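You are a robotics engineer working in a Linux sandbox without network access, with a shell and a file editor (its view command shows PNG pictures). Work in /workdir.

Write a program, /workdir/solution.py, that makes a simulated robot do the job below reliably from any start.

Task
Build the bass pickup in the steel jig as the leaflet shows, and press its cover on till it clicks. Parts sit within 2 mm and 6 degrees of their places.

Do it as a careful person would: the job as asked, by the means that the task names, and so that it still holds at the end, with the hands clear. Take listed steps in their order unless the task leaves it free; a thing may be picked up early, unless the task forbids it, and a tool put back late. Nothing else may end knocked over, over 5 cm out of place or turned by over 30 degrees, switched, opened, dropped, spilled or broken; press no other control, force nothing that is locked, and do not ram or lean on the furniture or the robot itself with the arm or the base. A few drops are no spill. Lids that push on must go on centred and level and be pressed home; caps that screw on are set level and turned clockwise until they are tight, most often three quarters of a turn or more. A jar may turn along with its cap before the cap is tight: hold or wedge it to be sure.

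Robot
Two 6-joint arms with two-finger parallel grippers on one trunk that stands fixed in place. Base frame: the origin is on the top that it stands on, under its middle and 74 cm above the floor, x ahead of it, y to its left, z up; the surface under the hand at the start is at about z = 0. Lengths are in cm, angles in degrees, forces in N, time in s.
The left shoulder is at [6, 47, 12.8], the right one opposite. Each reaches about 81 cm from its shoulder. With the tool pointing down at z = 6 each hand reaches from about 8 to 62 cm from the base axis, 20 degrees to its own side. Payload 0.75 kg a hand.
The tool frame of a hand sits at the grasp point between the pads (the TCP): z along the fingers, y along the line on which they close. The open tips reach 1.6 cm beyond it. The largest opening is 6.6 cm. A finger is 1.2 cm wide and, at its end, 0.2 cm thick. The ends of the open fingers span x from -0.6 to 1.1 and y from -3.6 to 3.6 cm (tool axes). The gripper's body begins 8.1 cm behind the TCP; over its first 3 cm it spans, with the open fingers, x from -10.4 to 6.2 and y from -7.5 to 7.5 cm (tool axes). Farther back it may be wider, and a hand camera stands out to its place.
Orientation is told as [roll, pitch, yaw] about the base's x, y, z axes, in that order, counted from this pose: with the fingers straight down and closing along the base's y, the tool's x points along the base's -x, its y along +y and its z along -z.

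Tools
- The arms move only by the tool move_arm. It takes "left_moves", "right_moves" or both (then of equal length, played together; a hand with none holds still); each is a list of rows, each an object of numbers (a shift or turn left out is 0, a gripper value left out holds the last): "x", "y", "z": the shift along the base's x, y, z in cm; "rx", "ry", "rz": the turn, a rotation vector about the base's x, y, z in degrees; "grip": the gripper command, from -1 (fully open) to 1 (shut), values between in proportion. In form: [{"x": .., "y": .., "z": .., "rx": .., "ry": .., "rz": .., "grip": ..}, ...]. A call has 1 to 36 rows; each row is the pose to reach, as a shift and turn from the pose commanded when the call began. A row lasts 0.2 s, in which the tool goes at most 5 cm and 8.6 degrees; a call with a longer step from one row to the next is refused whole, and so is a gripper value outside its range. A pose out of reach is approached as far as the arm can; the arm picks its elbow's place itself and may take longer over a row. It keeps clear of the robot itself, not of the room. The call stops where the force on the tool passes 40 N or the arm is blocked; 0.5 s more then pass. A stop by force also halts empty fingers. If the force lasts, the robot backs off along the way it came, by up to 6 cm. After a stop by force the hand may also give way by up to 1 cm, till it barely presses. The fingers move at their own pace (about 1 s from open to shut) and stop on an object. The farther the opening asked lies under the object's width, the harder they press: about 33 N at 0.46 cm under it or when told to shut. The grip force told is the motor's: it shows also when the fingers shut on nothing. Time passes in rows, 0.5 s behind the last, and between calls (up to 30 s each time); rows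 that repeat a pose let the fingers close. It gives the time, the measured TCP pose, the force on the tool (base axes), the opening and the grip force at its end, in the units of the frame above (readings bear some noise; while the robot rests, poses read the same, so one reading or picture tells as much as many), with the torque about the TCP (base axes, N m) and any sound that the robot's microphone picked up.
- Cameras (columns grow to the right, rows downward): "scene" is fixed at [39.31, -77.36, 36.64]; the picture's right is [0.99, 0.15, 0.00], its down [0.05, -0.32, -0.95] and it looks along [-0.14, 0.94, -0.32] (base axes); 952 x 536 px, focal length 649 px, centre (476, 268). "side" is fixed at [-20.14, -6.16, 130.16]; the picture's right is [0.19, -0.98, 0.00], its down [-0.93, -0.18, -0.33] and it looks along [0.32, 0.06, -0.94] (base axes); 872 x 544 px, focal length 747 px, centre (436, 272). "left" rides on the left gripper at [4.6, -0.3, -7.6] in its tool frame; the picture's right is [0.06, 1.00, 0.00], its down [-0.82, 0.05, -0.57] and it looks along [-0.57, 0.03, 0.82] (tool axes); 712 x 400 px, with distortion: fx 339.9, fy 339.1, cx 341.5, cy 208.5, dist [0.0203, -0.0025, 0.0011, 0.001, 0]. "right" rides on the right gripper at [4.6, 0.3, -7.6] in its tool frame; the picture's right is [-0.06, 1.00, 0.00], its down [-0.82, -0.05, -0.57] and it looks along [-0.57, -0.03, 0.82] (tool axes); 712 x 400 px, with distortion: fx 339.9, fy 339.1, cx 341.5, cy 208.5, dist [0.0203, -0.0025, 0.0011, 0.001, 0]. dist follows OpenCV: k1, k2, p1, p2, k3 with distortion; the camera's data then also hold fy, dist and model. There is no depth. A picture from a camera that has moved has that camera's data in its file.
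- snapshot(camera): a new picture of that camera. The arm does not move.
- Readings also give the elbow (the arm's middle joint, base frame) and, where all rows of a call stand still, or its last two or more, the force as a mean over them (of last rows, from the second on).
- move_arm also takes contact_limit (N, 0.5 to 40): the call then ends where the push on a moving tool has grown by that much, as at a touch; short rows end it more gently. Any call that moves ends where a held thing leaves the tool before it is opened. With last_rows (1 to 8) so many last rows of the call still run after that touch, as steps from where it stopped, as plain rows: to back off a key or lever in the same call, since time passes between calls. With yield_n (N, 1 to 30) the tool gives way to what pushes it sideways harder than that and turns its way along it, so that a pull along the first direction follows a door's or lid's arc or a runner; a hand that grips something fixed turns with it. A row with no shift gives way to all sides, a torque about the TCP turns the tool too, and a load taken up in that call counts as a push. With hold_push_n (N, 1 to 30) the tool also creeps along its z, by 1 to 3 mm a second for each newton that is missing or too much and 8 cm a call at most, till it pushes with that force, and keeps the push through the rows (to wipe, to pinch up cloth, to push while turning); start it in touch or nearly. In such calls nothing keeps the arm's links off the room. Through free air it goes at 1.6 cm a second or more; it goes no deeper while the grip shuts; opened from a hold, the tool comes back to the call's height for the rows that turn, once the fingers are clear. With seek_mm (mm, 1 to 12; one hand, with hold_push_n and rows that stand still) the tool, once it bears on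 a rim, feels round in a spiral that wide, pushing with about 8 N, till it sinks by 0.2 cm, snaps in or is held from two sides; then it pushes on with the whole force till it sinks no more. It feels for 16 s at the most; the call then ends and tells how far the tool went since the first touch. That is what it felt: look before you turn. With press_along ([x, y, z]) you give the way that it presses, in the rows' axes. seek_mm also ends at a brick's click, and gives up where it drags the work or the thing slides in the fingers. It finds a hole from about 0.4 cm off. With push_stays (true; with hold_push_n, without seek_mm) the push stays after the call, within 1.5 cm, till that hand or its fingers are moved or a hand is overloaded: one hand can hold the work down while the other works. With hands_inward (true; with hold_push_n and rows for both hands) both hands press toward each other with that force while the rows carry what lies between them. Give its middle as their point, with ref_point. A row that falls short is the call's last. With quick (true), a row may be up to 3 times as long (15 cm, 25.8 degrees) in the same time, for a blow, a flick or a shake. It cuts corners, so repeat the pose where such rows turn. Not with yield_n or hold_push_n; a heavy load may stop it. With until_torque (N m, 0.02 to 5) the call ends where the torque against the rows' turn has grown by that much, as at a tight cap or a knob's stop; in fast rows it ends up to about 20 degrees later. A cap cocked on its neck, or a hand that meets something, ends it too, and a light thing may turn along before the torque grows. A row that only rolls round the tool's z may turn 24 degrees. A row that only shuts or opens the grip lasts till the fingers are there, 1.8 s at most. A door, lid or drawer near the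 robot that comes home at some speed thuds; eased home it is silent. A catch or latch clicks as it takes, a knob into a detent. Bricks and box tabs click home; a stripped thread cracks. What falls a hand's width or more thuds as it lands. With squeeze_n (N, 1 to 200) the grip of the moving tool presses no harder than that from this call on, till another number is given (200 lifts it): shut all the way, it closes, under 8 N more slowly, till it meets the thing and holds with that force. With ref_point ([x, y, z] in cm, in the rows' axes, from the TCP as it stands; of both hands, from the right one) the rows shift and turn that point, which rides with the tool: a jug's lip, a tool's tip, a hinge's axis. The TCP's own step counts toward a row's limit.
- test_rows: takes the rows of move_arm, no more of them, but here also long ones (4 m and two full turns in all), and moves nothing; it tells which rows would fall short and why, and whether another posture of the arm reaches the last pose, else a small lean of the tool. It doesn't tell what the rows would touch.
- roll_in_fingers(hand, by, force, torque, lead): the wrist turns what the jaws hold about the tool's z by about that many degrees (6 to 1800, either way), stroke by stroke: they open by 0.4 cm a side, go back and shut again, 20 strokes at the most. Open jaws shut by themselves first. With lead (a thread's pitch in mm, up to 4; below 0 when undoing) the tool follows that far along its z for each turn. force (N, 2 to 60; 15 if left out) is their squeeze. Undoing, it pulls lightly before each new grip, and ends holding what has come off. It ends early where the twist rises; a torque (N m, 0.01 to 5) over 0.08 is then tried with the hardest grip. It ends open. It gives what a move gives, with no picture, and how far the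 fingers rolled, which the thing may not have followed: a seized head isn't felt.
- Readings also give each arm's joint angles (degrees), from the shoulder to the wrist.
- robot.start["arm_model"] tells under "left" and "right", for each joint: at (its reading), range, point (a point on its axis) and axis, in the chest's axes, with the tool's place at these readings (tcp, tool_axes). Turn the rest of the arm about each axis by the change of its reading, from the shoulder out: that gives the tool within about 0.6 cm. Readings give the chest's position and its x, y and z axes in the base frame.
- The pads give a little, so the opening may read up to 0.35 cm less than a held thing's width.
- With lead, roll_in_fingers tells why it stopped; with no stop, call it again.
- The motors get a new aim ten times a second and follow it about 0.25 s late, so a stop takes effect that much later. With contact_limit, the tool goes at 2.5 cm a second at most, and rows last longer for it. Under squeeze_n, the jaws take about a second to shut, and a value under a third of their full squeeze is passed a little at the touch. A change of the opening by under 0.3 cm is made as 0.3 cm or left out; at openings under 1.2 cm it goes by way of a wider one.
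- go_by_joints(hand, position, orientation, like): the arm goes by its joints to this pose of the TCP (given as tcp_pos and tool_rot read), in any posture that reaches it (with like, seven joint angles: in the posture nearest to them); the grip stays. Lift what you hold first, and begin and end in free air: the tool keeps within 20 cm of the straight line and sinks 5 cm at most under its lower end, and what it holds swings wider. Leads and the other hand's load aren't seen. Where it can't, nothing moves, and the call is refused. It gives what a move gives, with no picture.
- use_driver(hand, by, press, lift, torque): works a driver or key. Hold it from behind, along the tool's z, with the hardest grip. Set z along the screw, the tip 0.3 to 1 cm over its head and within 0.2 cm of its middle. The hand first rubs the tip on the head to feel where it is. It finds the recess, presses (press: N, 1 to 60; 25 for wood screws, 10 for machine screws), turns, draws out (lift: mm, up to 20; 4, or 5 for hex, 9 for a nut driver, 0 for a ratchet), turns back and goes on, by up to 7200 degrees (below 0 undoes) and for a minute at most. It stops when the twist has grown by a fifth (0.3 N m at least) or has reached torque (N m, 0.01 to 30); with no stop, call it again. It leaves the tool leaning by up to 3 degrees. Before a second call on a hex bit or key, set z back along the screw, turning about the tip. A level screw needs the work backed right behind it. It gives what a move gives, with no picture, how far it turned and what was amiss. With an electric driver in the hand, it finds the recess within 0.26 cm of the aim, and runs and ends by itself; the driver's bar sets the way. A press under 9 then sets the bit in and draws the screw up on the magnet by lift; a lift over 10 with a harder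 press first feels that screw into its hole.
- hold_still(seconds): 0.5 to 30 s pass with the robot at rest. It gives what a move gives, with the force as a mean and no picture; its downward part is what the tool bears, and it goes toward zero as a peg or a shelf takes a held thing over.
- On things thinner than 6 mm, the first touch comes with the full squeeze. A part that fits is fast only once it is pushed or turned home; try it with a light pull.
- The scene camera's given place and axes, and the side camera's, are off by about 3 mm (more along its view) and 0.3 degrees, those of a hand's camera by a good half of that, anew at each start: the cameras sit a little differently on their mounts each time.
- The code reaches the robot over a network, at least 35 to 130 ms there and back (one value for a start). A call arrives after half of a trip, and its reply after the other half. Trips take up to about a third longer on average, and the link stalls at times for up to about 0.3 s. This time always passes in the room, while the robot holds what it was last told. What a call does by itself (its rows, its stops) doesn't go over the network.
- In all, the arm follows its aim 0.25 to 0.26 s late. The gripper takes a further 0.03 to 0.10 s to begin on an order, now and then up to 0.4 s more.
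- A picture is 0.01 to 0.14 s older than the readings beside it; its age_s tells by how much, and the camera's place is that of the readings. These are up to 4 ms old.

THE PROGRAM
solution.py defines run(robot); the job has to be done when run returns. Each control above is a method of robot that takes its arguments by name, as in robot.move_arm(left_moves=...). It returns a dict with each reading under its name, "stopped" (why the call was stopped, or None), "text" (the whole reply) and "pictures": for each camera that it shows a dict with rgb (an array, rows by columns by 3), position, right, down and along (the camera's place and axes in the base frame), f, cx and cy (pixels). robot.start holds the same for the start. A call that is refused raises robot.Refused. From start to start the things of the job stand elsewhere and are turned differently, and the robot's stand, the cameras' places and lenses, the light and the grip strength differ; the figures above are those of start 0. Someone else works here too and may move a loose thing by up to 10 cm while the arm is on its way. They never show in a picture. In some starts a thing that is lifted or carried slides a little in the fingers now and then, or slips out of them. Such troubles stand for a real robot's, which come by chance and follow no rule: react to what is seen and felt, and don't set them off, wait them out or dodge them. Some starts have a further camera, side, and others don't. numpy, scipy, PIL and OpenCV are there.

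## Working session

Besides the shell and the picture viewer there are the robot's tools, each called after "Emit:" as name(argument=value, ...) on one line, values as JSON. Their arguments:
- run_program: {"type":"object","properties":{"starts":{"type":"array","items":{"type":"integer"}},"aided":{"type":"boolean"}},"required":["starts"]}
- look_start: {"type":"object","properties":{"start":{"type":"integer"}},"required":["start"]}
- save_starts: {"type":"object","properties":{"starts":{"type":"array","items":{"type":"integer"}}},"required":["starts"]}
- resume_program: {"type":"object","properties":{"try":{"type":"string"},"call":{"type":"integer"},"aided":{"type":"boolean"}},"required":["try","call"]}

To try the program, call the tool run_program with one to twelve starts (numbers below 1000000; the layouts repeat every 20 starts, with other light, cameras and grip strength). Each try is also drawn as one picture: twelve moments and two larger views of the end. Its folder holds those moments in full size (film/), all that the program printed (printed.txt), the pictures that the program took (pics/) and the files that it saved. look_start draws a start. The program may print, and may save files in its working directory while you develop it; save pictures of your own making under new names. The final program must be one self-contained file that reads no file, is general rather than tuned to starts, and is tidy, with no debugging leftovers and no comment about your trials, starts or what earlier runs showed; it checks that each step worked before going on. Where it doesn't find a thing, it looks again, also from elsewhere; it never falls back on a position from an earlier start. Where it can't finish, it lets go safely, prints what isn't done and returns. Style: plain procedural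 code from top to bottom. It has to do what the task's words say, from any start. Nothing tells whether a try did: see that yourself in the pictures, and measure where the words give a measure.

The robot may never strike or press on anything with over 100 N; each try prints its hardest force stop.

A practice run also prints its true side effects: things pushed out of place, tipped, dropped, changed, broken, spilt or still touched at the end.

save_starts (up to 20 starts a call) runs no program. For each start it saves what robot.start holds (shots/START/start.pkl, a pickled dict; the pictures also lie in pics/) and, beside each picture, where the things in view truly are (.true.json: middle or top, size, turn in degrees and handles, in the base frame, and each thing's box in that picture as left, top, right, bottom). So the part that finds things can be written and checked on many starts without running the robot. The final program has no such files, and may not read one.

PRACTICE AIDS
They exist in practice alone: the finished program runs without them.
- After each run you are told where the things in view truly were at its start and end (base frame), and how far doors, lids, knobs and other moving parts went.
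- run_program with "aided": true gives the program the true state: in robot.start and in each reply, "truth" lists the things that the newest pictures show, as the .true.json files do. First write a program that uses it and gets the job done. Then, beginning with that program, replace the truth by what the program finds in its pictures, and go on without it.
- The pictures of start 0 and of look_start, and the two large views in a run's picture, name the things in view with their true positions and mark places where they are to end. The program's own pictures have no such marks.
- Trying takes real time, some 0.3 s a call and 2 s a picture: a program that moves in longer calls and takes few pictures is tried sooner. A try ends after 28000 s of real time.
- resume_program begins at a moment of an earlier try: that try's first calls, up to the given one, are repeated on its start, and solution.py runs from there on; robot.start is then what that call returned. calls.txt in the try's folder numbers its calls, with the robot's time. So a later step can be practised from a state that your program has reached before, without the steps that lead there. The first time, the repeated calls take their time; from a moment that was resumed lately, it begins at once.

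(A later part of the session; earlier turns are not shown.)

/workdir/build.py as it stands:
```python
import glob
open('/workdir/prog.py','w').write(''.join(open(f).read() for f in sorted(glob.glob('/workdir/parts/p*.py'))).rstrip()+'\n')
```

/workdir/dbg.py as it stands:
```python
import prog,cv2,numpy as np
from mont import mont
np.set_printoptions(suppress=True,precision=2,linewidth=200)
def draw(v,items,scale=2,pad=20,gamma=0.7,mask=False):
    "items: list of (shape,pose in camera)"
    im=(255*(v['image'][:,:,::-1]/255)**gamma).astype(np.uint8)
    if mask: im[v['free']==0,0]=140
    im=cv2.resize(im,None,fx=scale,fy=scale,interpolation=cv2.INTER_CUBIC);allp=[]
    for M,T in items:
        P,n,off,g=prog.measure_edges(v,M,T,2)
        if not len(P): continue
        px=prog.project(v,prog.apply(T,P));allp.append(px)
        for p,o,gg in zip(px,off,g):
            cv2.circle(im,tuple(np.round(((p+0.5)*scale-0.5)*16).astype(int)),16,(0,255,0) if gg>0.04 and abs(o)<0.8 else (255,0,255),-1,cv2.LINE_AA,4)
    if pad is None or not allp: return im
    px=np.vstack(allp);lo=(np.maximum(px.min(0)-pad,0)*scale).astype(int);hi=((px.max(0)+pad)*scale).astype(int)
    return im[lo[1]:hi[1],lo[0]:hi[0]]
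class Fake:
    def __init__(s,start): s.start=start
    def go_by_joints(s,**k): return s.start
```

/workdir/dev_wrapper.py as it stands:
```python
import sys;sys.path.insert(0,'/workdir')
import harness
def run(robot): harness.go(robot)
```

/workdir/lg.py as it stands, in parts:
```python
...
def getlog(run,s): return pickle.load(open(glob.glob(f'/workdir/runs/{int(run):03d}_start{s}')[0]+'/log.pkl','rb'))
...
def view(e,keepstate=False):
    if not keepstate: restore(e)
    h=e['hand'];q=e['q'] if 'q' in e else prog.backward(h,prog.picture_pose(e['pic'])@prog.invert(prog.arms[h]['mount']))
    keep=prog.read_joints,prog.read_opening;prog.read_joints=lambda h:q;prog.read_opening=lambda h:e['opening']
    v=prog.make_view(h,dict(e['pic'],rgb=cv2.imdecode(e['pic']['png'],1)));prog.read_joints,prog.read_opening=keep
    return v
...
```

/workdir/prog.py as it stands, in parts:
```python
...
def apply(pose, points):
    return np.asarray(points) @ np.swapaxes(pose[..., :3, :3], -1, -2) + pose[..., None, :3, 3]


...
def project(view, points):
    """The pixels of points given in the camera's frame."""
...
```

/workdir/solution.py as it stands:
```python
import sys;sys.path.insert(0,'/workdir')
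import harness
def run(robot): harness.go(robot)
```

```bash
cd /workdir; cat parts/p5_planning.py parts/p6_survey.py; cat harness.py
```

```text
# ---------------------------------------------------------------- planning

GRIP_DEPTH = {"plate": 0.45, "bar": 0.36, "coil": 0.4, "upright coil": 0.8, "pole": 0.55, "lying pole": 0.72, "cover": 0.9}
GRIP_SPOTS = {"plate": {-4.0: 0, 4.0: 0.5}, "bar": {0.0: 0, -0.8: 0.8, 0.8: 0.8},
              "coil": {-1.0: 0, 0.5: 0.2, -2.5: 0.5, 2.5: 0.9}, "upright coil": {0.0: 0, -2.0: 0.3, 2.0: 0.3},
              "pole": {0.0: 0},
              "lying pole": {0.0: 0, -0.3: 0.2, 0.3: 0.2, -0.55: 0.5, 0.55: 0.5},
              "cover": {-3.2: 0, -1.0: 1.0, 1.0: 1.2, 3.2: 1.2}}
GAP_TO_TAKE, GAP_TO_LET_GO = 1.1, 0.5
STANDING_PITCH = 36
PITCHES = {"pole": [*range(-32, 33, 8), 36, 40], "lying pole": [-24, -12, 0, 12, 24, STANDING_PITCH]}
DETOUR = 4
POCKET_FLOOR = 1.75


def work_pose():
    """The frame of the work: the jig's, but for how the base plate sits in the play of its pocket."""
    return jig_pose() @ state["offset"]


def seat_of(kind, number):
    """Where a part belongs, in the frame of the work."""
    x, y, z = {"plate": (0, 0, 0), "bar": (0, ROWS[number % 2], FLOOR), "coil": (0, ROWS[number % 2], LEDGE + 0.1),
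               "pole": (HOLES[number % 4], ROWS[number // 4], LEDGE), "cover": (0, 0, 0.25)}[kind]
    return shift(x, y, POCKET_FLOOR + z)


def gripper_points(opening):
    """Points on the fingers, and on the rest of the gripper, in the tool frame."""
    up, across, outer, side = grid([0, 0.4, 0.8, 1.3, 2, 3, 4.5], [0, 0.5, 1], [0, 1], [1, -1])
    fingers = np.c_[(1 - across) * (TIP_BACK[0] - 0.42 * up) + across * (TIP_FRONT[0] + 0.2 * up),
                    side * (opening / 2 + outer * (0.22 + 0.42 * up)), 1.6 - up]
    corners = ((2.9, opening / 2 + 3.2, -4), (-2.5, opening / 2 + 3.2, -4), (3, 7.5, -8.1), (-4.3, 7.5, -8.1),
               (-7, 5, -8.6), (-10.5, 4, -9.1), (-11.4, 4, -11.8), (5.3, 2.5, -7.4), (6.2, 2.5, -8.7))
    return fingers, np.array([(x, y, z) for x, half, z in corners for y in np.linspace(-half, half, int(half) + 1)])


def obstacles(skip=None):
    """Everything on the table but one thing, as poses with boxes."""
    boxes = [(pose, block(0, 0, *half - 0.25, -1, BOARD)) for pose, half in state["boards"]]
    if "jig" in state:
        boxes.append((jig_pose(), block(0, 0, 7.2, 4.5, -1, 2)))
    posed = [(thing["kind"], thing["pose"]) for thing in state["things"] if thing is not skip]
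    for kind, pose in posed + [(kind, work_pose() @ seat_of(kind, number)) for kind, number in state["built"]]:
        boxes += [(pose, box) for box in MODELS[kind]["blocks"]]
    return boxes


def before_leaflet(points):
    return (state["leaflet"][0] + LEAFLET_LEAN * points[..., 2] - points[..., 0]) / np.hypot(1, LEAFLET_LEAN)


def room_at(points, skip=None, reach=2):
    """How far points are from the things on the table, as far as that is within reach."""
    beside = np.maximum(state["leaflet"][1] - points[..., 1], points[..., 1] - state["leaflet"][2])
    room = np.minimum(np.maximum(before_leaflet(points), beside) - 0.5, np.hypot(points[..., 0], points[..., 1]) - 5.5)
    low, high = points.reshape(-1, 3).min(0), points.reshape(-1, 3).max(0)
    for pose, box in obstacles(skip):
        corners = apply(pose, block_corners(np.array(box)))
        if np.all(corners.min(0) < high + reach) and np.all(corners.max(0) > low - reach):
            local = apply(invert(pose), points)
            room = np.minimum(room, np.maximum(box[:3] - local, local - box[3:]).max(-1))
    return room


def room_around(tools, opening, skip=None):
    """How much free room the gripper has at each of some poses."""
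    fingers, rest = gripper_points(opening)
    points = apply(tools, np.vstack([fingers, rest]))
    room = np.minimum(points[..., 2], room_at(points, skip))
    return np.minimum(room[..., :len(fingers)].min(-1), room[..., len(fingers):].min(-1) - 0.7)


def room_at_foot(hand, q, opening):
    """How far the gripper stays from the zone round its arm's foot that the robot keeps clear."""
    room, folded = np.full(len(q), np.inf), q[:, 2] > 132
    points = apply(forward(hand, q[folded]), np.vstack(gripper_points(opening)))
    radius, height = np.hypot(points[..., 0] - 6, points[..., 1] - 47 * SIDE[hand]), points[..., 2]
    room[folded] = np.minimum(np.maximum(radius - 10.8, height - 8.4), np.maximum(radius - 4.3, height - 15)).min(-1)
    return room


def posture_cost(hand, tools, opening=WIDEST):
    """Grows as the arm nears its limits at a pose or just above it, and is endless beyond them."""
    cost = 0
    for lift in (0, 2.5):
        q = joints_for(hand, shift(z=lift) @ tools)
        room = (np.minimum(q - JOINT_LOW, JOINT_HIGH - q) / [2.5, 8, 28, 20, 8, 10])
        at_foot = (room_at_foot(hand, q * (room.min(-1, keepdims=True) > 0), opening) + 0.3) / 2.2
        strain = (np.clip(1 - np.c_[room, at_foot], 0, 1) ** 2) @ [1, 1, 1, 1, 1, 1, 4]
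        cost = cost + np.where((room.min(-1) > 0) & (at_foot > 0), strain, np.inf)
        for refused in arms[hand]["refused"]:
            cost = cost + 3 * np.exp(-np.square((q - refused) / [8, 10, 10, 20, 12, 30]).sum(-1))
    return cost


def crowding_cost(room):
    return np.where(room > 0.06, np.clip(1 - room / 0.7, 0, 1) ** 2 * 2, np.inf)


def spins(kind):
    return np.arange(0, 360, 15 if kind == "pole" else 180)


def grasp_pose(kind, spin, spot, pitch, roll):
    """The tool's pose in the frame of the part that it pinches."""
    height = (SIZE[kind][2] - GRIP_DEPTH[kind]
              + 0.35 * (abs(np.sin(np.radians(pitch))) - SIZE[kind][1] * abs(np.sin(np.radians(roll)))))
    return turn(2, spin) @ shift(spot, 0, height) @ turn(0, roll) @ turn(1, pitch) @ TOOL_DOWN @ shift(*-PINCH)


def plan_placing(hand, kind, grasp, seat, skip=None):
    """The cost of the best way to bring a held part to its seat, and the turn of the part about the seat for it."""
    spin, lean = grid(spins(kind), [0] if kind == "pole" else [0, 2.5, 5])
    level = shift(*-seat[:3, 3]) @ seat
    turns = invert(level) @ turn(1, lean) @ level @ turn(2, spin)
    tools = seat @ turns @ grasp
    room = room_around(shift(z=0.7) @ tools, SIZE[kind][1] + GAP_TO_LET_GO, skip)
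    cost = posture_cost(hand, tools) + 0.3 * crowding_cost(room) + (lean / 3.5) ** 2
    if kind == "pole":
        cost += 0.4 * (tools[:, :3, 1] @ seat[:3, 0]) ** 2
    return cost.min(), turns[cost.argmin()]


def ways_to_hold(kind, seat, skip=None):
    """For each hand, spot and pitch: the cost of holding a part so, and that of bringing it to its seat so."""
    ways = {}
    for hand in SIDE:
        for spot, cost in GRIP_SPOTS[kind].items():
            for pitch in PITCHES.get(kind, range(-32, 33, 8)):
                holding = cost + ((pitch - (8 if kind == "pole" else 2)) / 26) ** 2
                if kind in NEEDED:
                    placing = plan_placing(hand, kind, grasp_pose(kind, 0, spot, pitch, 0), seat, skip)[0]
                    ways[hand, spot, pitch] = holding, placing
                elif pitch != STANDING_PITCH or spot == 0:
                    ways[hand, spot, pitch] = -1.5 if pitch == STANDING_PITCH else holding, 0
    return ways


def plan_grasp(thing, seat, keep=None):
    """The best hand, grasp and opening for taking a thing. A kept plan is left only for a much better one.

    A grasp that does not get the part to its seat costs the detour of putting it down and taking it anew.
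    """
    kind, plans = thing["kind"], []
    ways = ways_to_hold(kind, seat, thing)
    detour = min(placing for _, placing in ways.values()) + DETOUR
    openings = np.minimum(SIZE[kind][1] + np.array([GAP_TO_TAKE, 0.6, 0]), WIDEST)
    for hand in SIDE:
        options = np.array([(*way[1:], holding + min(placing, detour)) for way, (holding, placing) in ways.items() if way[0] == hand])
        spin, option, roll = grid(spins(kind), np.arange(len(options)), [0] if "pole" in kind else np.arange(-20, 21, 5))
        spot, pitch, cost = options[option].T
        grasps = grasp_pose(kind, spin, spot, pitch, roll)
        tools = thing["pose"] @ grasps
        wide, narrow, shut = (room_around(tools, opening, thing) for opening in openings)
        crowding = np.array([crowding_cost(np.minimum(wide, shut)), crowding_cost(np.minimum(narrow, shut)) + 1.5])
        cost = (cost + (roll / 6.5) ** 2 + crowding.min(0) + posture_cost(hand, tools, openings[0])
                + 0.4 * (hand != state["working"]) + 0.5 * (tools[:, 1, 3] * SIDE[hand] < -20))
        if keep and keep[0] == hand:
            cost -= 0.8 * np.exp(-(np.linalg.norm(to_twist(invert(keep[1]) @ tools)[:, 3:], axis=1) / 0.25) ** 2)
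        best = cost.argmin()
        plans.append((cost[best], hand, grasps[best], openings[crowding[:, best].argmin()]))
    cost, *plan = min(plans, key=lambda plan: plan[0])
    if not np.isfinite(cost):
        raise Trouble("neither hand can take the %s where it lies" % kind)
    return plan


def holding_cost(kind, hand, tools):
    """The cost of having a hand at each of some poses by a part on the table."""
    cost = np.where(tools[:, 1, 3] * SIDE[hand] > -18, posture_cost(hand, tools), np.inf)
    near = np.isfinite(cost)
    if near.any():
        cost[near] += crowding_cost(room_around(shift(z=0.3) @ tools[near], SIZE[kind][1] + GAP_TO_TAKE) - 0.3)
    return cost


def clear_place(hand, kind, grasp, later=None):
    """The best pose on the bare table for a held part, if it is to be taken again with a later hand and grasp."""
    x, y, yaw = grid(np.arange(9, 50, 2.0), np.arange(-40, 44, 2.0), np.arange(0, 360, 30))
    poses, here = shift(x, y) @ turn(2, yaw), tool_now(hand)
    underside = np.stack(grid(np.linspace(-0.5, 0.5, 7), [-0.5, 0, 0.5], [0]), 1) * SIZE[kind]
    room = room_at(apply(poses, underside), reach=99).min(-1)
    cost = np.clip(1 - room / 4, 0, 1) + np.hypot(x - here[0, 3], y - here[1, 3]) / 30
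    poses, cost = (values[on_table(x, y) & (room > 1.3)] for values in (poses, cost))
    cost += holding_cost(kind, hand, poses @ grasp)
    poses, cost = (values[np.isfinite(cost)] for values in (poses, cost))
    if not len(cost):
        raise Trouble("there is no room to put the %s down" % kind)
    if later:
        cost += np.min([holding_cost(kind, later[0], poses @ spin @ later[1]) for spin in turn(2, [0, 180])], 0).clip(0, 12)
    return poses[cost.argmin()]


def raised(tools, points):
    """The poses lifted until the gripper and its load pass over the table's things and clear of the leaflet."""
    tops = [apply(pose, block_corners(np.array(box)))[:, 2].max() for pose, box in obstacles()]
    points = apply(tools, points)
    lift = np.maximum(max(tops + [3.4]) + 1 - points[..., 2],
                      (1.2 - before_leaflet(points)) * np.hypot(1, LEAFLET_LEAN) / LEAFLET_LEAN)
    return shift(z=np.clip(lift.max(-1), 0, 22)) @ tools


def within_limits(q):
    return np.clip(q, JOINT_LOW, JOINT_HIGH)


def travel(hand, goal, opening=None, load=None):
    """Lifts the tool, takes it across by its joints and lowers it to a pose."""
    points = np.vstack(gripper_points(max(opening or 0, read_opening(hand))) + (() if load is None else (load,)))
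    start = tool_now(hand)
    ends = within_limits(joints_for(hand, raised(np.array([start, goal]), points)))
    length = np.linalg.norm(to_twist(invert(start) @ goal)[:3])
    count = int(max(length / 3.8, abs(ends[1] - ends[0]).max() / 6)) + 2
    across = raised(tool_pose(hand, np.linspace(*ends, count + 1)), points)
    rise, sink = ([shift(*(high - low)[:3, 3] * share) @ low for share in (0.15, 0.5, 0.85) if high[2, 3] > low[2, 3] + 0.5]
                  for low, high in ((start, across[0]), (goal, across[-1])))
    follow(hand, within_limits(joints_for(hand, np.array(rise + list(across) + sink[::-1] + [goal]))), opening, learn=0.3)


def viewpoint(x, y, z, pitch, yaw=0):
    return shift(x, y, z) @ turn(2, yaw) @ turn(1, pitch) @ TOOL_DOWN


def park(hand):
    travel(hand, viewpoint(20, 41 * SIDE[hand], 22, 20))


def take_turn(hand):
    """Makes room for one hand by parking the other."""
    if state["working"] != hand:
        park(state["working"])
    state["working"] = hand


# ---------------------------------------------------------------- looking around

LANES = {"left": (36, 23, 10), "right": (-30, -18, -6)}


def sweep(hand, rows, aside=0):
    """Takes pictures of one side of the table from some rows of viewpoints."""
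    take_turn(hand)
    views, lanes = [], LANES[hand]
    for x in rows:
        for y in lanes:
            travel(hand, viewpoint(x, y + aside * SIDE[hand], 20, 30 if x < 20 else 25), WIDEST)
            views.append(look(hand))
        lanes = lanes[::-1]
    return views


def looking_at(x, y, z, distance, pitch, yaw):
    """The tool's pose at which its camera has a point at some distance, just over the fingertips in its picture."""
    return viewpoint(x, y, z, pitch, yaw) @ shift(0.34 * distance - 4.6, 0, 7.6 - 0.94 * distance)


def study_jig(hand):
    """Looks at the jig from several sides, which tells the errors of this arm."""
    take_turn(hand)
    pitch, swing, x, y = grid([-20, -5, 10, 25], [0, -20, 20], [-2, 0, 2], [-3, 0, 3])
    for yaw, distance, liked in ((0, 21, 25), (90, 17, 10), (130, 20, -5), (-90, 17, -5), (-45, 19, 10)):
        tools = looking_at(state["jig"][0] + x, state["jig"][1] + y, 2, distance, pitch, yaw * SIDE[hand] + swing)
        cost = (posture_cost(hand, tools) + ((pitch - liked) / 25) ** 2 + (swing / 30) ** 2 + (np.hypot(x, y) / 4) ** 2
                + np.where(room_around(tools, WIDEST) > 2.5, 0, np.inf))
        if np.isfinite(cost.min()):
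            travel(hand, tools[cost.argmin()], WIDEST)
            sight_jig(look(hand))
    if len(arms[hand]["jig sightings"]) < 2 or not arms[hand]["finger sightings"]:
        raise Trouble("the %s camera cannot make out the jig and its own fingers" % hand)


def survey():
    """Finds the jig, calibrates both arms on it and maps the table."""
    for hand in SIDE:
        first = make_view(hand, state["robot"].start["pictures"][hand])
        park(hand)
        sight_fingers([first, look(hand)])
    views = []
    for aside in (0, -6):
        for hand in SIDE:
            views += sweep(hand, (14 - aside, 30), aside)
            sight_fingers(views[-6:])
            for view in views[-6:]:
                sight_jig(view)
        if "jig" in state:
            break
    else:
        raise Trouble("the jig is nowhere to be seen")
    map_table(views)
    for hand in ("right", "left"):
        take_turn(hand)
        if state["leaflet"][0] > 44:
            views += sweep(hand, (min(state["leaflet"][0] - 8, 46),))
        study_jig(hand)
    map_table(views)
    notice(views)


def look_at(x, y, height, liked=25):
    """Looks down on a place with the tool's pitch near a liked one, at first sight from nearly over it."""
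    pitch, yaw, back, aside = grid([25, 10, -5], [0, -35, 35], [0, -4, -8, 4], [0, -4, 4])
    tools = shift(x + back, y + aside) @ turn(2, yaw) @ viewpoint(-0.45 * (25 - pitch) - 2, 0, height, pitch)
    cost = (((liked - pitch) / 25) ** 2 + (yaw / 70) ** 2 + (back / 5) ** 2 + (aside / 5) ** 2
            + np.where(room_around(tools, WIDEST) > 2, 0, np.inf))
    costs = {hand: cost + posture_cost(hand, tools) + 1.5 * (hand != state["working"])
             + np.where(tools[:, 1, 3] * SIDE[hand] > -22, 0, np.inf) for hand in SIDE}
    hand = min(costs, key=lambda hand: costs[hand].min())
    if not np.isfinite(costs[hand].min()):
        return []
    take_turn(hand)
    travel(hand, tools[costs[hand].argmin()], WIDEST)
    return [look(hand)]


def look_about(point):
    """Looks for things that have come to lie near a place."""
    notice([view for aside in (-6, 6) for view in look_at(point[0], point[1] + aside, 16)])


def search(kind, attempt):
    """Looks over the table again, from new places, until another part of this kind shows."""
    known, side = len(loose(kind)), -1 if kind in ("pole", "cover") else 1
    rows = np.arange(12 + 4 * (attempt % 3), min(state["leaflet"][0] + 3, 56), 12)
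    for lane in (1, 2, 3, 0, -1, -2, -3):
        for x in rows:
            notice(look_at(x, state["jig"][1] + side * (11 * lane + 4 * (attempt % 3 - 1)), 15))
            if len(loose(kind)) > known:
                return
        rows = rows[::-1]


"dev only: logs what prog does"
import sys,time,pickle,copy,traceback,builtins;sys.path.insert(0,'/workdir')
import numpy as np,prog,cv2
cv2.setNumThreads(1)
class Cap(BaseException): pass
LIM={'t0':time.time(),'troubles':0,'max':14,'real':2700}
np.set_printoptions(suppress=True,precision=2,linewidth=200)
LOG=[];CALLS=[0];LINES=[];TRUTH=[[]]
NAME={'plate':'base plate','bar':'ferrite bar','coil':'wound coil','upright coil':'wound coil','pole':'pole piece','lying pole':'pole piece','cover':'pickup cover'}
def say(*a):
    l='%4.0f #%d v%d '%(prog.state['reply']['time'],CALLS[0],len(LOG)-1)+' '.join(str(x) for x in a)
    open('log.txt','a').write(l+'\n')
def snap_state(): return copy.deepcopy(({k:v for k,v in prog.state.items() if k not in('robot','reply')},prog.arms))
def wrap(name,after=None,before=None):
    if not hasattr(prog,name): return
    f=getattr(prog,name)
    def g(*a,**k):
        if before: before(*a,**k)
        try: r=f(*a,**k)
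        except prog.Trouble as e:
            if not getattr(e,'said',0): say('TROUBLE in',name,e);e.said=1;LIM['troubles']+=name!='plan_grasp'
            raise
        if after: after(r,*a,**k)
        return r
    setattr(prog,name,g)
class Proxy:
    def __init__(s,r): s.r=r;s.start=r.start;s.Refused=r.Refused
    def __getattr__(s,n):
        f=getattr(s.r,n)
        def g(**k):
            if LIM['troubles']>LIM['max'] or time.time()-LIM['t0']>LIM['real']: raise Cap()
            CALLS[0]+=1;r=f(**k)
            if n=='snapshot':
                h=k['camera'];p=dict(r['pictures'][h]);import cv2
                p['png']=cv2.imencode('.png',p.pop('rgb'),[cv2.IMWRITE_PNG_COMPRESSION,1])[1];TRUTH[0]=r.get('truth') or []
                LOG.append(dict(hand=h,pic=p,q=prog.read_joints(h) if h in prog.SIDE else 0,opening=prog.read_opening(h) if h in prog.SIDE else 0,state=snap_state(),fits=[],truth=r.get('truth'),call=CALLS[0],by=sys._getframe(2).f_code.co_name))
            elif 'hold_push_n' in k: say('PUSH',k['hold_push_n'],r.get('heard'),r['stopped'],r['left_force'],r['right_force'])
            elif n=='move_arm' and ('short' in r['text'] or 'reach' in r['text']): say('SHORT',[l for l in r['text'].split('\n') if 'short' in l or 'reach' in l],[prog.read_joints(h).round(0) for h in prog.SIDE if h+'_moves' in k],[prog.read_pose(h)[:3,3] for h in prog.SIDE if h+'_moves' in k])
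            elif r.get('stopped') or r.get('heard'):
                say('REPLY',n,r.get('stopped'),r.get('heard'))
            return r
        return g
def tw(T):
    t=prog.to_twist(T);return 'mm %s deg %s'%(np.round(t[:3]*10,1),np.round(np.degrees(t[3:]),1))
def tr(kind,pose):
    T=TRUTH[0]['things'] if isinstance(TRUTH[0],dict) else TRUTH[0]
    m=prog.apply(pose,[[0,0,0.9 if kind=='plate' else prog.SIZE[kind][2]/2]])[0]
    T=[t for t in T if t.get('name')==NAME[kind]]
    if not T: return ''
    t=min(T,key=lambda t:np.linalg.norm(m-t['centre']));return '| est-true %s tilt %.0f/%s'%(np.round(m-t['centre'],1),prog.tilt(pose),t.get('tilt'))
def setup():
    best={};P=prog;S=prog.state
    def mer(r,m): best.setdefault('l',[]).append((r,m['share'],m['count']))
    wrap('merit',mer)
    def b():
        m=max(best.get('l',[(0,0,0)]));return 'sh %.2f/%d'%m[1:]
    def clr(*a,**k): best.clear()
    def keep(tag,shape,pose): LOG[-1]['fits'].append((tag,shape,pose))
    N={}
    def work(r,v,*a): keep('work',P.work_model(['jig']+S['built']),r);N['work']='work %s off %s %s'%(np.round((P.invert(P.work_pose())@P.camera_pose(v)@r)[:3,3]*10,1),np.round(S['offset'][:2,3]*10,1),b())
    wrap('see_work',work,clr)
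    def h0(v,*a): clr();N['g']=S['held'][2]
    def held(r,v,*a):
        h,k,g=S['held'];keep('held',P.HELD_POLE if k=='pole' else P.MODELS[k],P.invert(g@P.camera_mount(h)))
        say('   held',tw(N['g']@P.invert(g)),b(),'pinch',P.apply(g,[P.PINCH])[0],'w',v['opening'])
    wrap('see_held',held,h0)
    wrap('take_aim',lambda r,*a:say('  aim side %.2f h %.2f'%r[1:],N.pop('top',''),N['work'],tr(S['held'][1],P.tool_now(S['held'][0])@P.invert(S['held'][2])),'F',S['reply'][S['held'][0]+'_force']))
    wrap('see_again',lambda r,v,t:(keep('again',t['kind'],P.invert(P.camera_pose(v))@t['pose']),say('  again %.2f'%r,t['kind'],P.middle_of(t),b(),tr(t['kind'],t['pose']))),clr)
    wrap('settle',lambda r,*a,**k:say('   settle mm',np.round(r[:3]*10,1),np.round(np.degrees(r[3:]),1)))
    wrap('pick_up',lambda r,t,*a:say(' picked',S['held'][0],'w',P.read_opening(S['held'][0]),'pinch',P.apply(S['held'][2],[P.PINCH])[0],'axis',S['held'][2][:3,2],'q',P.read_joints(S['held'][0]).round(0)))
    wrap('release_height',lambda r,*a:say('   lift %.2f'%r))
    wrap('clear_place',lambda r,h,k,*a:say(' place',k,r[:2,3],round(P.heading(r))))
    wrap('see_seated',lambda r,v,k,s:(r is not None and keep('insp',k,LOG[-1]['fits'][-1][2]@s@r),say(' seated',k,None if r is None else tw(r),b(),tr(k,P.work_pose()@s@(np.eye(4) if r is None else r)))))
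    wrap('holds_pole',lambda r,v,s:say(' hole',s[:2,3],r))
    wrap('see_astray',lambda r,v,k,s:(r is not None and [LOG[-len(v)+i].__setitem__('fits',[('astray',k,P.invert(P.camera_pose(w))@P.work_pose()@r)]) for i,w in enumerate(v)],say(' astray',k,None if r is None else tw(r),b(),'' if r is None else tr(k,P.work_pose()@r))),clr)
    wrap('lower',lambda r,*a:say('  lowered',r is not None,'%.2f'%a[-1]));wrap('see_pole_top',lambda r,v,*a:N.update(top='top %.2f %.2f'%(r[0]['share'],r[1])))
    def check(k='press',n=0):
        say('PART',k,n);pickle.dump(snap_state(),open('ck_%d.pkl'%CALLS[0],'wb'))
    wrap('fit_part',None,check);wrap('press_cover',lambda r:say('clicked',r),check)
    def things(): return ' '.join('%s%s%.2f'%(t['kind'][:2],np.round(P.middle_of(t),1),t['merit']) for t in S['things'])
    wrap('survey',lambda r:say('survey jig',S['jig'],'leaflet',np.round(S['leaflet'],1),[(p[:2,3],round(P.heading(p)),h) for p,h in S['boards']],[len(P.arms[h]['jig sightings']) for h in P.SIDE],things()))
    wrap('look_about',lambda r,p:say(' looked about',p,things()))
    wrap('look_over_jig',lambda r,k:say(' over jig',k,[(P.middle_of(t),round(P.heading(t['pose'])),round(t['merit'],2),tr(k,t['pose'])) for t in S['things'] if 'astray' in t],[n for kk,n in S['built'] if kk==k]))
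    wrap('search',lambda r,*a:say(' searched',a,things()))
    for n in ('insert','glide','travel','send','plan_grasp','approach','inspect','put_down'): wrap(n)
def go(robot,body=None):
    setup();t=time.time()
    try: (body or prog.run)(Proxy(robot))
    except Cap: print('CAPPED',LIM['troubles'])
    except Exception: print(traceback.format_exc()[-900:])
    pickle.dump(LOG,open('log.pkl','wb'))
    print('end t',prog.state['reply']['time'],'real',round(time.time()-t),'built',len(prog.state['built']),'calls',CALLS[0],'pics',len(LOG))

def resume(robot,path):
    st,ar=pickle.load(open(path,'rb'));prog.state.clear();prog.state.update(st,robot=robot,reply=robot.start);prog.arms.clear();prog.arms.update(ar)
    for h in ar: ar[h].setdefault('refused',[])

def inject(kinds,seed,once=True):
    "drops each part of these kinds once on the way to its seat"
    P=prog;S=P.state;real=P.insert;done=set();rng=np.random.default_rng(seed)
    def insert(seat):
        hand,kind,grasp=S['held'];key=(kind,len(S['built']))
        if key in done or not (kind in kinds or key in kinds): return real(seat)
        done.add(key)
        s=seat@P.plan_placing(hand,kind,grasp,P.work_pose()@seat)[1]
        goal=P.first_stop(s);start=P.tool_now(hand);d=(start-goal)[:3,3]*[1,1,0];L=np.linalg.norm(d)
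        back=rng.uniform(0,1)**1.3*(3 if kind=='pole' else 8);share=min(back/L,0.9)
        q=P.joints_for(hand,goal)*(1-share)+P.joints_for(hand,start)*share
        load=P.outline(kind,P.invert(grasp))
        at=P.raised(P.tool_pose(hand,q)[None],np.vstack(P.gripper_points(P.read_opening(hand))+(load,)))[0]
        P.travel(hand,at,load=load);P.set_opening(hand,min(P.SIZE[kind][1]+1.0,6.6));P.set_opening(hand,0)
        say('INJECTED',kind,'back %.1f'%back)
        if P.holds(hand,kind): return real(seat)
        raise P.Trouble('dropped the '+kind)
    P.insert=insert
```

```bash
cd /workdir; python3 build.py; cp prog.py solution.py; python3 -c "import solution"; cat ed.py; cat lg.py; cat t65.py t66.py
```

```text
def sub(p,old,new):
    p=find(p);s=open(p).read();assert s.count(old)==1,(old,s.count(old));open(p,'w').write(s.replace(old,new))
def between(p,a,b,new):
    p=find(p);s=open(p).read();i=s.index(a);j=s.index(b,i) if b else len(s);open(p,'w').write(s[:i]+new+s[j:])
def find(n):
    import glob;return glob.glob(f'/workdir/parts/p{n}_*.py')[0]
import sys;sys.path.insert(0,'/workdir')
import pickle,glob,cv2,numpy as np,prog
from dbg import *
def getlog(run,s): return pickle.load(open(glob.glob(f'/workdir/runs/{int(run):03d}_start{s}')[0]+'/log.pkl','rb'))
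def restore(e):
    import copy
    st,ar=copy.deepcopy(e['state']);prog.state.clear();prog.state.update(st);prog.arms.clear();prog.arms.update(ar)
    for h in ar: ar[h].setdefault('refused',[])
def view(e,keepstate=False):
    if not keepstate: restore(e)
    h=e['hand'];q=e['q'] if 'q' in e else prog.backward(h,prog.picture_pose(e['pic'])@prog.invert(prog.arms[h]['mount']))
    keep=prog.read_joints,prog.read_opening;prog.read_joints=lambda h:q;prog.read_opening=lambda h:e['opening']
    v=prog.make_view(h,dict(e['pic'],rgb=cv2.imdecode(e['pic']['png'],1)));prog.read_joints,prog.read_opening=keep
    return v
def shp(s): return prog.MODELS[s] if isinstance(s,str) else s
if __name__=='__main__':
    # lg.py RUN START SCALE[:x0:y0:x1:y1] k...
    L=getlog(sys.argv[1],sys.argv[2]);ks=[int(k) for k in sys.argv[4:]];a=sys.argv[3].split(':');sc=float(a[0])
    x0,y0,x1,y1=[int(int(v)*sc) for v in (a[1:] or (0,0,712,400))]
    ims=[draw(view(L[k]),[(shp(f[1]),f[2]) for f in L[k]['fits']],scale=sc,pad=None)[y0:y1,x0:x1] for k in ks]
    mont(ims,max(1,int(1600/(x1-x0))),'/workdir/tmp/v.png',1,ks)
from lg import *
import re,glob
P=prog;S=P.state
def mk(r,rp):
    return P.model([P.edge_sides(0, 0, 1.27, 3.9, 1.097, 20), P.edge_ends(0, 0, 1.27, 4.5, 0.55, 7),
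                   P.edge_rectangle(0, 4.5, 1.1, 0.55, 0.9, side=P.OUTSIDE)]
                  + [P.edge_circle(x, 0, 1.3, r, 24) for x in P.HOLES]+[P.edge_circle(x, 0, 1.3, rp, 8) for x in P.PINS],[P.block(0, 0, 4.5, 1.1, 0, 1.2)])
def rings(v,pose):
    out=[]
    for r in np.arange(0.44,0.63,0.02):
        m=P.model([P.edge_circle(x,0,1.3,r,32) for x in P.HOLES],[])
        pts,n,off,c=P.measure_edges(v,m,pose,2)
        out.append((np.minimum(c/0.05,1)*(abs(off)<0.4)).mean())
    return np.array(out)
if __name__=='__main__':
  for d in sys.argv[1:]:
    L=pickle.load(open(d+'/log.pkl','rb'))
    for line in open(d+'/log.txt'):
        m=re.match(r'\s*\d+ #\d+ v(\d+)   again (\S+) coil.*tilt \d+/(\d+)',line)
        if not m or m[2]=='inf': continue
        k=int(m[1]);v=view(L[k]);pose=L[k]['fits'][-1][2]
        D=[0.2,0.2,0.2,0.05,0.05,0.05]
        a=P.fit(v,P.MODELS['coil'],pose,D,(0,0,1.3));b=P.fit(v,mk(0.5,0.18),a['pose'],D,(0,0,1.3),(3,2,2))
        print(d[5:],k,m[3],'d %.0f'%np.linalg.norm(pose[:3,3]),'%.2f %.2f'%(a['share'],b['share']),(rings(v,b['pose'])*100).astype(int))
from lg import *
import re
P=prog;S=P.state
def M(xe,zu,w):
    return P.model([P.edge_sides(0, 0, 2.2, 3.9, 0.65, 14, side=P.INSIDE), P.edge_sides(0, 0, 2.1, 3.9, w, 14, P.OUTSIDE),
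       P.edge_ends(0, 0, zu, xe, 0.45, 10,side=P.INSIDE),P.edge_ends(0, 0, 2.2-zu, xe, 0.45, 10,side=P.OUTSIDE), P.edge_sides(0, 0, 0, 3.9, 0.65, 14, side=P.OUTSIDE)],
       [P.block(0, 0, 3.9, 0.65, 0, 2.05)], P.lengthwise(0.3, 0.6, 1.0))
cases=[]
for r,s in ((48,116),(45,0)):
    L=getlog(r,s)
    for line in open(f'runs/{r:03d}_start{s}/log.txt'):
        m=re.match(r'\s*\d+ #\d+ v(\d+)   again (\S+) upright',line)
        if m:
            e=L[int(m[1])];T=e['truth']['things'] if isinstance(e['truth'],dict) else e['truth'];t=[t for t in T if t['name']=='wound coil' and t['tilt']==90][0]
            v=view(e);cam=P.camera_pose(v);cases.append((v,cam,t))
for name,mod in [('old',P.MODELS['upright coil'])]+[((xe,zu,w),M(xe,zu,w)) for xe in (4.25,4.32,4.39) for zu in (1.85,1.6) for w in (0.55,)]:
    out=[];sh=[]
    for v,cam,t in cases:
        T=P.shift(*t['centre'])@P.turn(2,t['yaw'])@P.shift(z=-1.1)
        m=P.locate(v,mod,[P.invert(cam)@T],[.5,.5,0.8,.02,.02,0.1],20,2,(0,0,2.2))
        out.append(P.apply(cam@m['pose'],[[0,0,1.1]])[0,2]-t['centre'][2]);sh.append(m['share'])
    print(name,np.round(out,1).tolist(),'mean %.2f sd %.2f share %.2f'%(np.mean(out),np.std(out),np.mean(sh)))
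```

Emit:
run_program(starts=[200,201,202])

```text
start 200: the program ran to its end; ended at 820 s after 426 calls; force stops 0; side effects: none; picture: runs/049_start200/film.png
truly, at the start (base frame, cm): base plate middle [40.8, 23.5, 1.8], turned -90.0 degrees; ferrite bar middle [22.2, 23.5, 2.0], turned -90.0 degrees; wound coil middle [37.5, 13.8, 1.2], turned 6.0 degrees; ferrite bar middle [26.8, 23.5, 2.0], turned -90.0 degrees; wound coil middle [22.9, 32.6, 1.5], turned -70.0 degrees; pole piece middle [41.0, -21.9, 1.8], turned 163.0 degrees; pole piece middle [17.4, -20.8, 0.9], turned 127.0 degrees; pole piece middle [16.8, -24.7, 0.9], turned 5.0 degrees; pole piece middle [18.6, -32.4, 0.9], turned 89.0 degrees; pole piece middle [42.5, -15.5, 1.8], turned -98.0 degrees; pole piece middle [35.4, -20.3, 1.8], turned 56.0 degrees; pole piece middle [34.4, -25.7, 1.8], turned -50.0 degrees; pole piece middle [34.0, -13.7, 1.8], turned -93.0 degrees; pickup cover middle [42.7, -8.5, 2.0], turned -91.0 degrees; steel pickup jig middle [30.0, 3.0, 1.0], turned -90.0 degrees; coil board middle [32.0, 23.5, 0.8], turned -90.0 degrees
truly, at the end (base frame, cm): base plate middle [30.0, 3.1, 2.6], turned 90.0 degrees; ferrite bar middle [28.8, 3.0, 2.4], turned -90.0 degrees; wound coil middle [31.2, 3.0, 3.5], turned -90.0 degrees; ferrite bar middle [31.2, 3.0, 2.4], turned 90.0 degrees; wound coil middle [28.9, 3.1, 3.5], turned -90.0 degrees; pole piece middle [31.2, 4.0, 3.7], turned 36.0 degrees; pole piece middle [31.2, 2.2, 3.7], turned -89.0 degrees; pole piece middle [28.9, 5.8, 3.7], turned 86.0 degrees; pole piece middle [31.2, 0.4, 3.7], turned -31.0 degrees; pole piece middle [28.9, 0.4, 3.7], turned 179.0 degrees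; pickup cover middle [30.0, 3.1, 3.2], turned -90.0 degrees; coil board middle [32.0, 23.5, 0.8], turned -90.0 degrees; pole board middle [32.8, -17.5, 0.7], turned -90.0 degrees; steel pickup jig middle [30.0, 3.0, 1.0], turned -90.0 degrees
the cover is not where it was
The pickup is built and its cover has clicked home.

start 201: the program ran to its end; ended at 779 s after 425 calls; force stops 0; side effects: none; picture: runs/049_start201/film.png
truly, at the start (base frame, cm): base plate middle [35.3, 33.1, 1.8], turned 113.0 degrees; ferrite bar middle [17.9, 28.9, 2.0], turned -95.0 degrees; wound coil middle [26.7, 20.9, 1.6], turned 157.0 degrees; ferrite bar middle [22.5, 28.4, 2.0], turned -95.0 degrees; wound coil middle [23.3, 36.8, 1.6], turned -26.0 degrees; pole piece middle [19.9, -8.0, 1.8], turned -95.0 degrees; pole piece middle [11.1, -21.6, 0.9], turned 111.0 degrees; pole piece middle [19.6, -24.3, 0.9], turned -69.0 degrees; pole piece middle [19.4, -10.5, 1.8], turned -78.0 degrees; pole piece middle [27.4, -19.3, 1.8], turned 25.0 degrees; pole piece middle [26.8, -7.2, 1.8], turned 146.0 degrees; pole piece middle [21.8, -20.4, 1.8], turned 143.0 degrees; pole piece middle [36.0, -4.6, 1.8], turned -51.0 degrees; pickup cover middle [38.5, -20.1, 1.9], turned -34.0 degrees; pole board middle [27.0, -12.5, 0.7], turned -90.0 degrees; coil board middle [27.7, 28.0, 0.8], turned -95.0 degrees
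truly, at the end (base frame, cm): base plate middle [25.0, 8.0, 2.6], turned -90.0 degrees; ferrite bar middle [26.2, 8.0, 2.4], turned 90.0 degrees; wound coil middle [26.2, 8.0, 3.5], turned 90.0 degrees; ferrite bar middle [23.9, 8.0, 2.4], turned -90.0 degrees; wound coil middle [23.9, 8.0, 3.5], turned 90.0 degrees; pole piece middle [23.9, 8.9, 3.7], turned 180.0 degrees; pole piece middle [26.2, 10.7, 3.7], turned 33.0 degrees; pole piece middle [23.9, 10.7, 3.7], turned -152.0 degrees; pole piece middle [23.9, 7.1, 3.7], turned 118.0 degrees; pole piece middle [26.2, 5.3, 3.7], turned -62.0 degrees; pole piece middle [26.2, 7.1, 3.7], turned 59.0 degrees; pole piece middle [23.9, 5.3, 3.7], turned 61.0 degrees; pole piece middle [26.2, 8.9, 3.7], turned 95.0 degrees; pickup cover middle [25.0, 8.0, 3.2], turned 90.0 degrees; coil board middle [27.7, 28.0, 0.8], turned -95.0 degrees; pole board middle [27.0, -12.5, 0.7], turned -90.0 degrees
The pickup is built and its cover has clicked home.

start 202: the program ran to its end; ended at 803 s after 424 calls; force stops 0; side effects: none; picture: runs/049_start202/film.png
truly, at the start (base frame, cm): base plate middle [37.6, 14.0, 1.5], turned 1.0 degrees; ferrite bar middle [22.2, 23.5, 2.0], turned -90.0 degrees; wound coil middle [44.4, 22.5, 1.6], turned -75.0 degrees; ferrite bar middle [26.8, 23.5, 2.0], turned -90.0 degrees; wound coil middle [35.0, 23.5, 1.6], turned -90.0 degrees; pole piece middle [26.4, -21.9, 1.8], turned -25.0 degrees; pole piece middle [13.4, -27.4, 0.9], turned 78.0 degrees; pole piece middle [20.5, -22.3, 1.8], turned -22.0 degrees; pole piece middle [20.3, -17.8, 1.8], turned 35.0 degrees; pole piece middle [34.8, -10.0, 1.8], turned -155.0 degrees; pole piece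 middle [37.2, -15.7, 1.8], turned -21.0 degrees; pole piece middle [43.2, -14.2, 1.8], turned -79.0 degrees; pole piece middle [33.5, -24.0, 1.8], turned -132.0 degrees; pickup cover middle [41.0, -23.4, 2.1], turned -140.0 degrees; steel pickup jig middle [30.0, 3.0, 1.0], turned -90.0 degrees; coil board middle [32.0, 23.5, 0.8], turned -90.0 degrees
truly, at the end (base frame, cm): base plate middle [30.0, 3.0, 2.6], turned -90.0 degrees; ferrite bar middle [28.8, 3.0, 2.4], turned -90.0 degrees; wound coil middle [31.1, 3.0, 3.5], turned -90.0 degrees; ferrite bar middle [31.2, 3.0, 2.4], turned -90.0 degrees; wound coil middle [28.8, 3.0, 3.5], turned -90.0 degrees; pole piece middle [28.8, 0.3, 3.7], turned 158.0 degrees; pickup cover middle [30.0, 3.0, 3.2], turned -90.0 degrees; coil board middle [32.0, 23.5, 0.8], turned -90.0 degrees; pole board middle [32.0, -17.5, 0.7], turned -90.0 degrees; steel pickup jig middle [30.0, 3.0, 1.0], turned -90.0 degrees
The pickup is built and its cover has clicked home.
```

```bash
cd /workdir; cp dev_wrapper.py solution.py; ls -d runs/04[5-8]* | wc -l; df -h /workdir | tail -1; python3 t65.py runs/048_start116 runs/048_start11[2-5] runs/047_start10[0-3] 2>&1 | head -70
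```

```text
26
/dev/vda        252G   14G   69G  17% /
048_start116 47 0 d 18 0.71 0.58 [15 53 50 31 13 29 60 60 34  1]
048_start116 48 0 d 13 0.83 0.95 [11  4 17 82 21  1 54 82 13  2]
048_start116 51 0 d 17 0.79 0.66 [17 29 42 42 21  7 38 74 50  7]
048_start116 52 0 d 13 0.92 0.90 [23 24 37 61 13  0 51 73 10  0]
048_start116 66 90 d 16 0.55 0.68 [26 37 39 34 28 30 27 28 29 27]
048_start116 67 90 d 13 0.62 0.68 [40 32 31 36 33 37 32 21 29 30]
048_start116 68 10 d 17 0.97 0.91 [ 4 22 61 72 28 10 12 16 15 23]
048_start116 69 10 d 13 0.95 0.78 [ 2 15 65 79 16  7  6 11 23 20]
048_start116 115 180 d 17 0.66 0.93 [ 1  0 63 98 11  0  0 16 11  1]
048_start116 116 180 d 13 0.70 0.90 [ 8  0 39 98  1  0 15 12  4  3]
048_start112 43 0 d 17 0.97 0.75 [ 5 16 29 35 42 42 27 27 27 23]
048_start112 44 0 d 13 0.93 0.85 [ 9 16 39 52 24 13 20 27 33 20]
048_start112 49 10 d 17 0.93 0.79 [10 10 20 45 53 34 23 20 24 26]
048_start112 50 10 d 13 0.90 0.79 [ 9 19 39 53 19 18 25 28 28 20]
048_start113 43 0 d 17 0.69 0.60 [13  9  7 20 35 33 25 21 27 28]
048_start113 44 0 d 13 0.67 0.64 [19 27 28 31 24 31 30 21 27 21]
048_start113 47 20 d 17 0.87 0.71 [11 11 24 38 33 33 35 23 26 19]
048_start113 48 20 d 13 0.89 0.76 [13 20 22 52  6  5 47 63 19  0]
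048_start113 51 0 d 17 0.89 0.84 [ 9 19 44 61 46 23 16  9 11 15]
048_start113 52 0 d 13 0.92 0.80 [ 2 13 48 78 23  7  7  8  7 18]
048_start113 57 0 d 17 0.73 0.61 [ 6 13 11 15 32 42 38 36 21  4]
048_start113 58 0 d 13 0.76 0.71 [ 8 13 26 43 24 14 24 39 29 10]
048_start114 50 0 d 17 0.85 0.68 [ 7 17 16 28 41 34 25 19 22 34]
048_start114 51 0 d 13 0.90 0.82 [ 9 17 28 49 38 16 22 20 24 24]
048_start114 56 18 d 17 0.89 0.82 [ 6 17 32 59 48 19 17 14 33 28]
048_start114 57 18 d 13 0.94 0.84 [ 2  7 44 69 14  8 17 24 40 21]
048_start115 44 0 d 17 0.90 0.77 [13 28 57 42 10 15 57 52 27  9]
048_start115 45 0 d 13 0.89 0.86 [ 4 19 40 47 26 14 23 21 24 17]
048_start115 50 0 d 17 0.97 0.73 [13 42 46 38 23 35 44 33 23 15]
048_start115 51 0 d 13 0.97 0.90 [ 8 14 50 53 10 15 44 39 22 12]
047_start100 51 10 d 17 0.94 0.70 [ 9 21 44 53 30 30 41 25 17 19]
047_start100 52 10 d 13 0.93 0.80 [10 22 47 46 18 21 30 24 27 15]
047_start100 58 21 d 17 0.77 0.75 [ 7 11 32 48 34 21 29 36 41 22]
047_start100 59 21 d 13 0.82 0.85 [ 5 17 34 49 34 15 21 20 37 29]
047_start101 42 0 d 17 0.76 0.65 [ 6  4 13 26 28 27 28 22 18 17]
047_start101 43 0 d 13 0.78 0.78 [ 4 11 32 45 24  9 15 35 27 14]
047_start101 48 0 d 17 0.93 0.75 [ 7 13 23 40 42 32 17 13  5  6]
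047_start101 49 0 d 13 0.83 0.86 [11 17 39 55 21  9 16 11 18 20]
047_start102 49 0 d 17 0.96 0.75 [15 42 57 27  7 27 55 44 24  8]
047_start102 50 0 d 13 0.91 0.82 [16 31 45 45 10 17 41 36 25 10]
047_start102 53 0 d 18 0.87 0.72 [ 2  7 24 39 32 28 29 40 46 15]
047_start102 54 0 d 13 0.91 0.78 [ 8 14 24 51 35 11 22 25 30 27]
047_start102 59 0 d 17 0.85 0.55 [11 13 12 11 23 46 39 24 28 21]
047_start102 60 0 d 13 0.91 0.84 [ 3 18 29 48 37 11 18 20 29 34]
047_start103 42 0 d 17 0.94 0.70 [24 30 25 35 32 38 28 10  9 14]
047_start103 43 0 d 13 0.96 0.71 [20 31 33 39  5  6 44 46 16  6]
047_start103 49 0 d 17 0.94 0.68 [29 31 22 33 28 35 33 17 15 14]
047_start103 50 0 d 13 0.89 0.75 [16 25 40 35 12 23 29 27 18 12]
```

```bash
cd /workdir; cat cr.py; python3 - <<'E'
from lg import *
P=prog
ims=[];lab=[]
for r,s,k in ((48,116,116),(48,116,115),(48,116,69),(48,113,52),(48,116,52),(47,101,43)):
    L=getlog(r,s);v=view(L[k]);pose=L[k]['fits'][-1][2]
    y,x=np.mgrid[-1.4:1.4:0.0125,-4.8:4.8:0.0125]
    px=P.project(v,P.apply(pose,np.stack([x.ravel(),-y.ravel(),np.full(x.size,1.3)],1))).reshape(*x.shape,2).astype(np.float32)
    im=cv2.remap(v['image'],px,None,cv2.INTER_CUBIC).clip(0,255)
    im=(255*(im/255)**0.6).astype(np.uint8)
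    ims.append(im[...,::-1])
cv2.imwrite('tmp/v.png',np.vstack([np.hstack(ims[i:i+2]) for i in (0,2,4)]))
E
```

```text
"cr.py SCALE HALF RUN:START:k[,k] ... crops round the jig"
from lg import *
P=prog
sc=float(sys.argv[1]);half=float(sys.argv[2]);ims=[];names=[]
for a in sys.argv[3:]:
    r,s,ks=a.split(':');L=getlog(r,s)
    for k in map(int,ks.split(',')):
        v=view(L[k]);pts=P.project(v,P.apply(P.invert(P.camera_pose(v))@P.work_pose(),[[x*half,y*half*0.62,2.5] for x in(-1,1) for y in (-1,1)]))
        lo=np.maximum(pts.min(0),0).astype(int);hi=pts.max(0).astype(int)
        im=(255*(v['image'][lo[1]:hi[1],lo[0]:hi[0],::-1]/255)**0.7).astype(np.uint8)
        f=sc/max(im.shape[:2]);ims.append(cv2.resize(im,None,fx=f,fy=f,interpolation=cv2.INTER_CUBIC));names.append('%s/%d'%(s,k))
mont(ims,int(1600//sc),'tmp/v.png',1,names)
```

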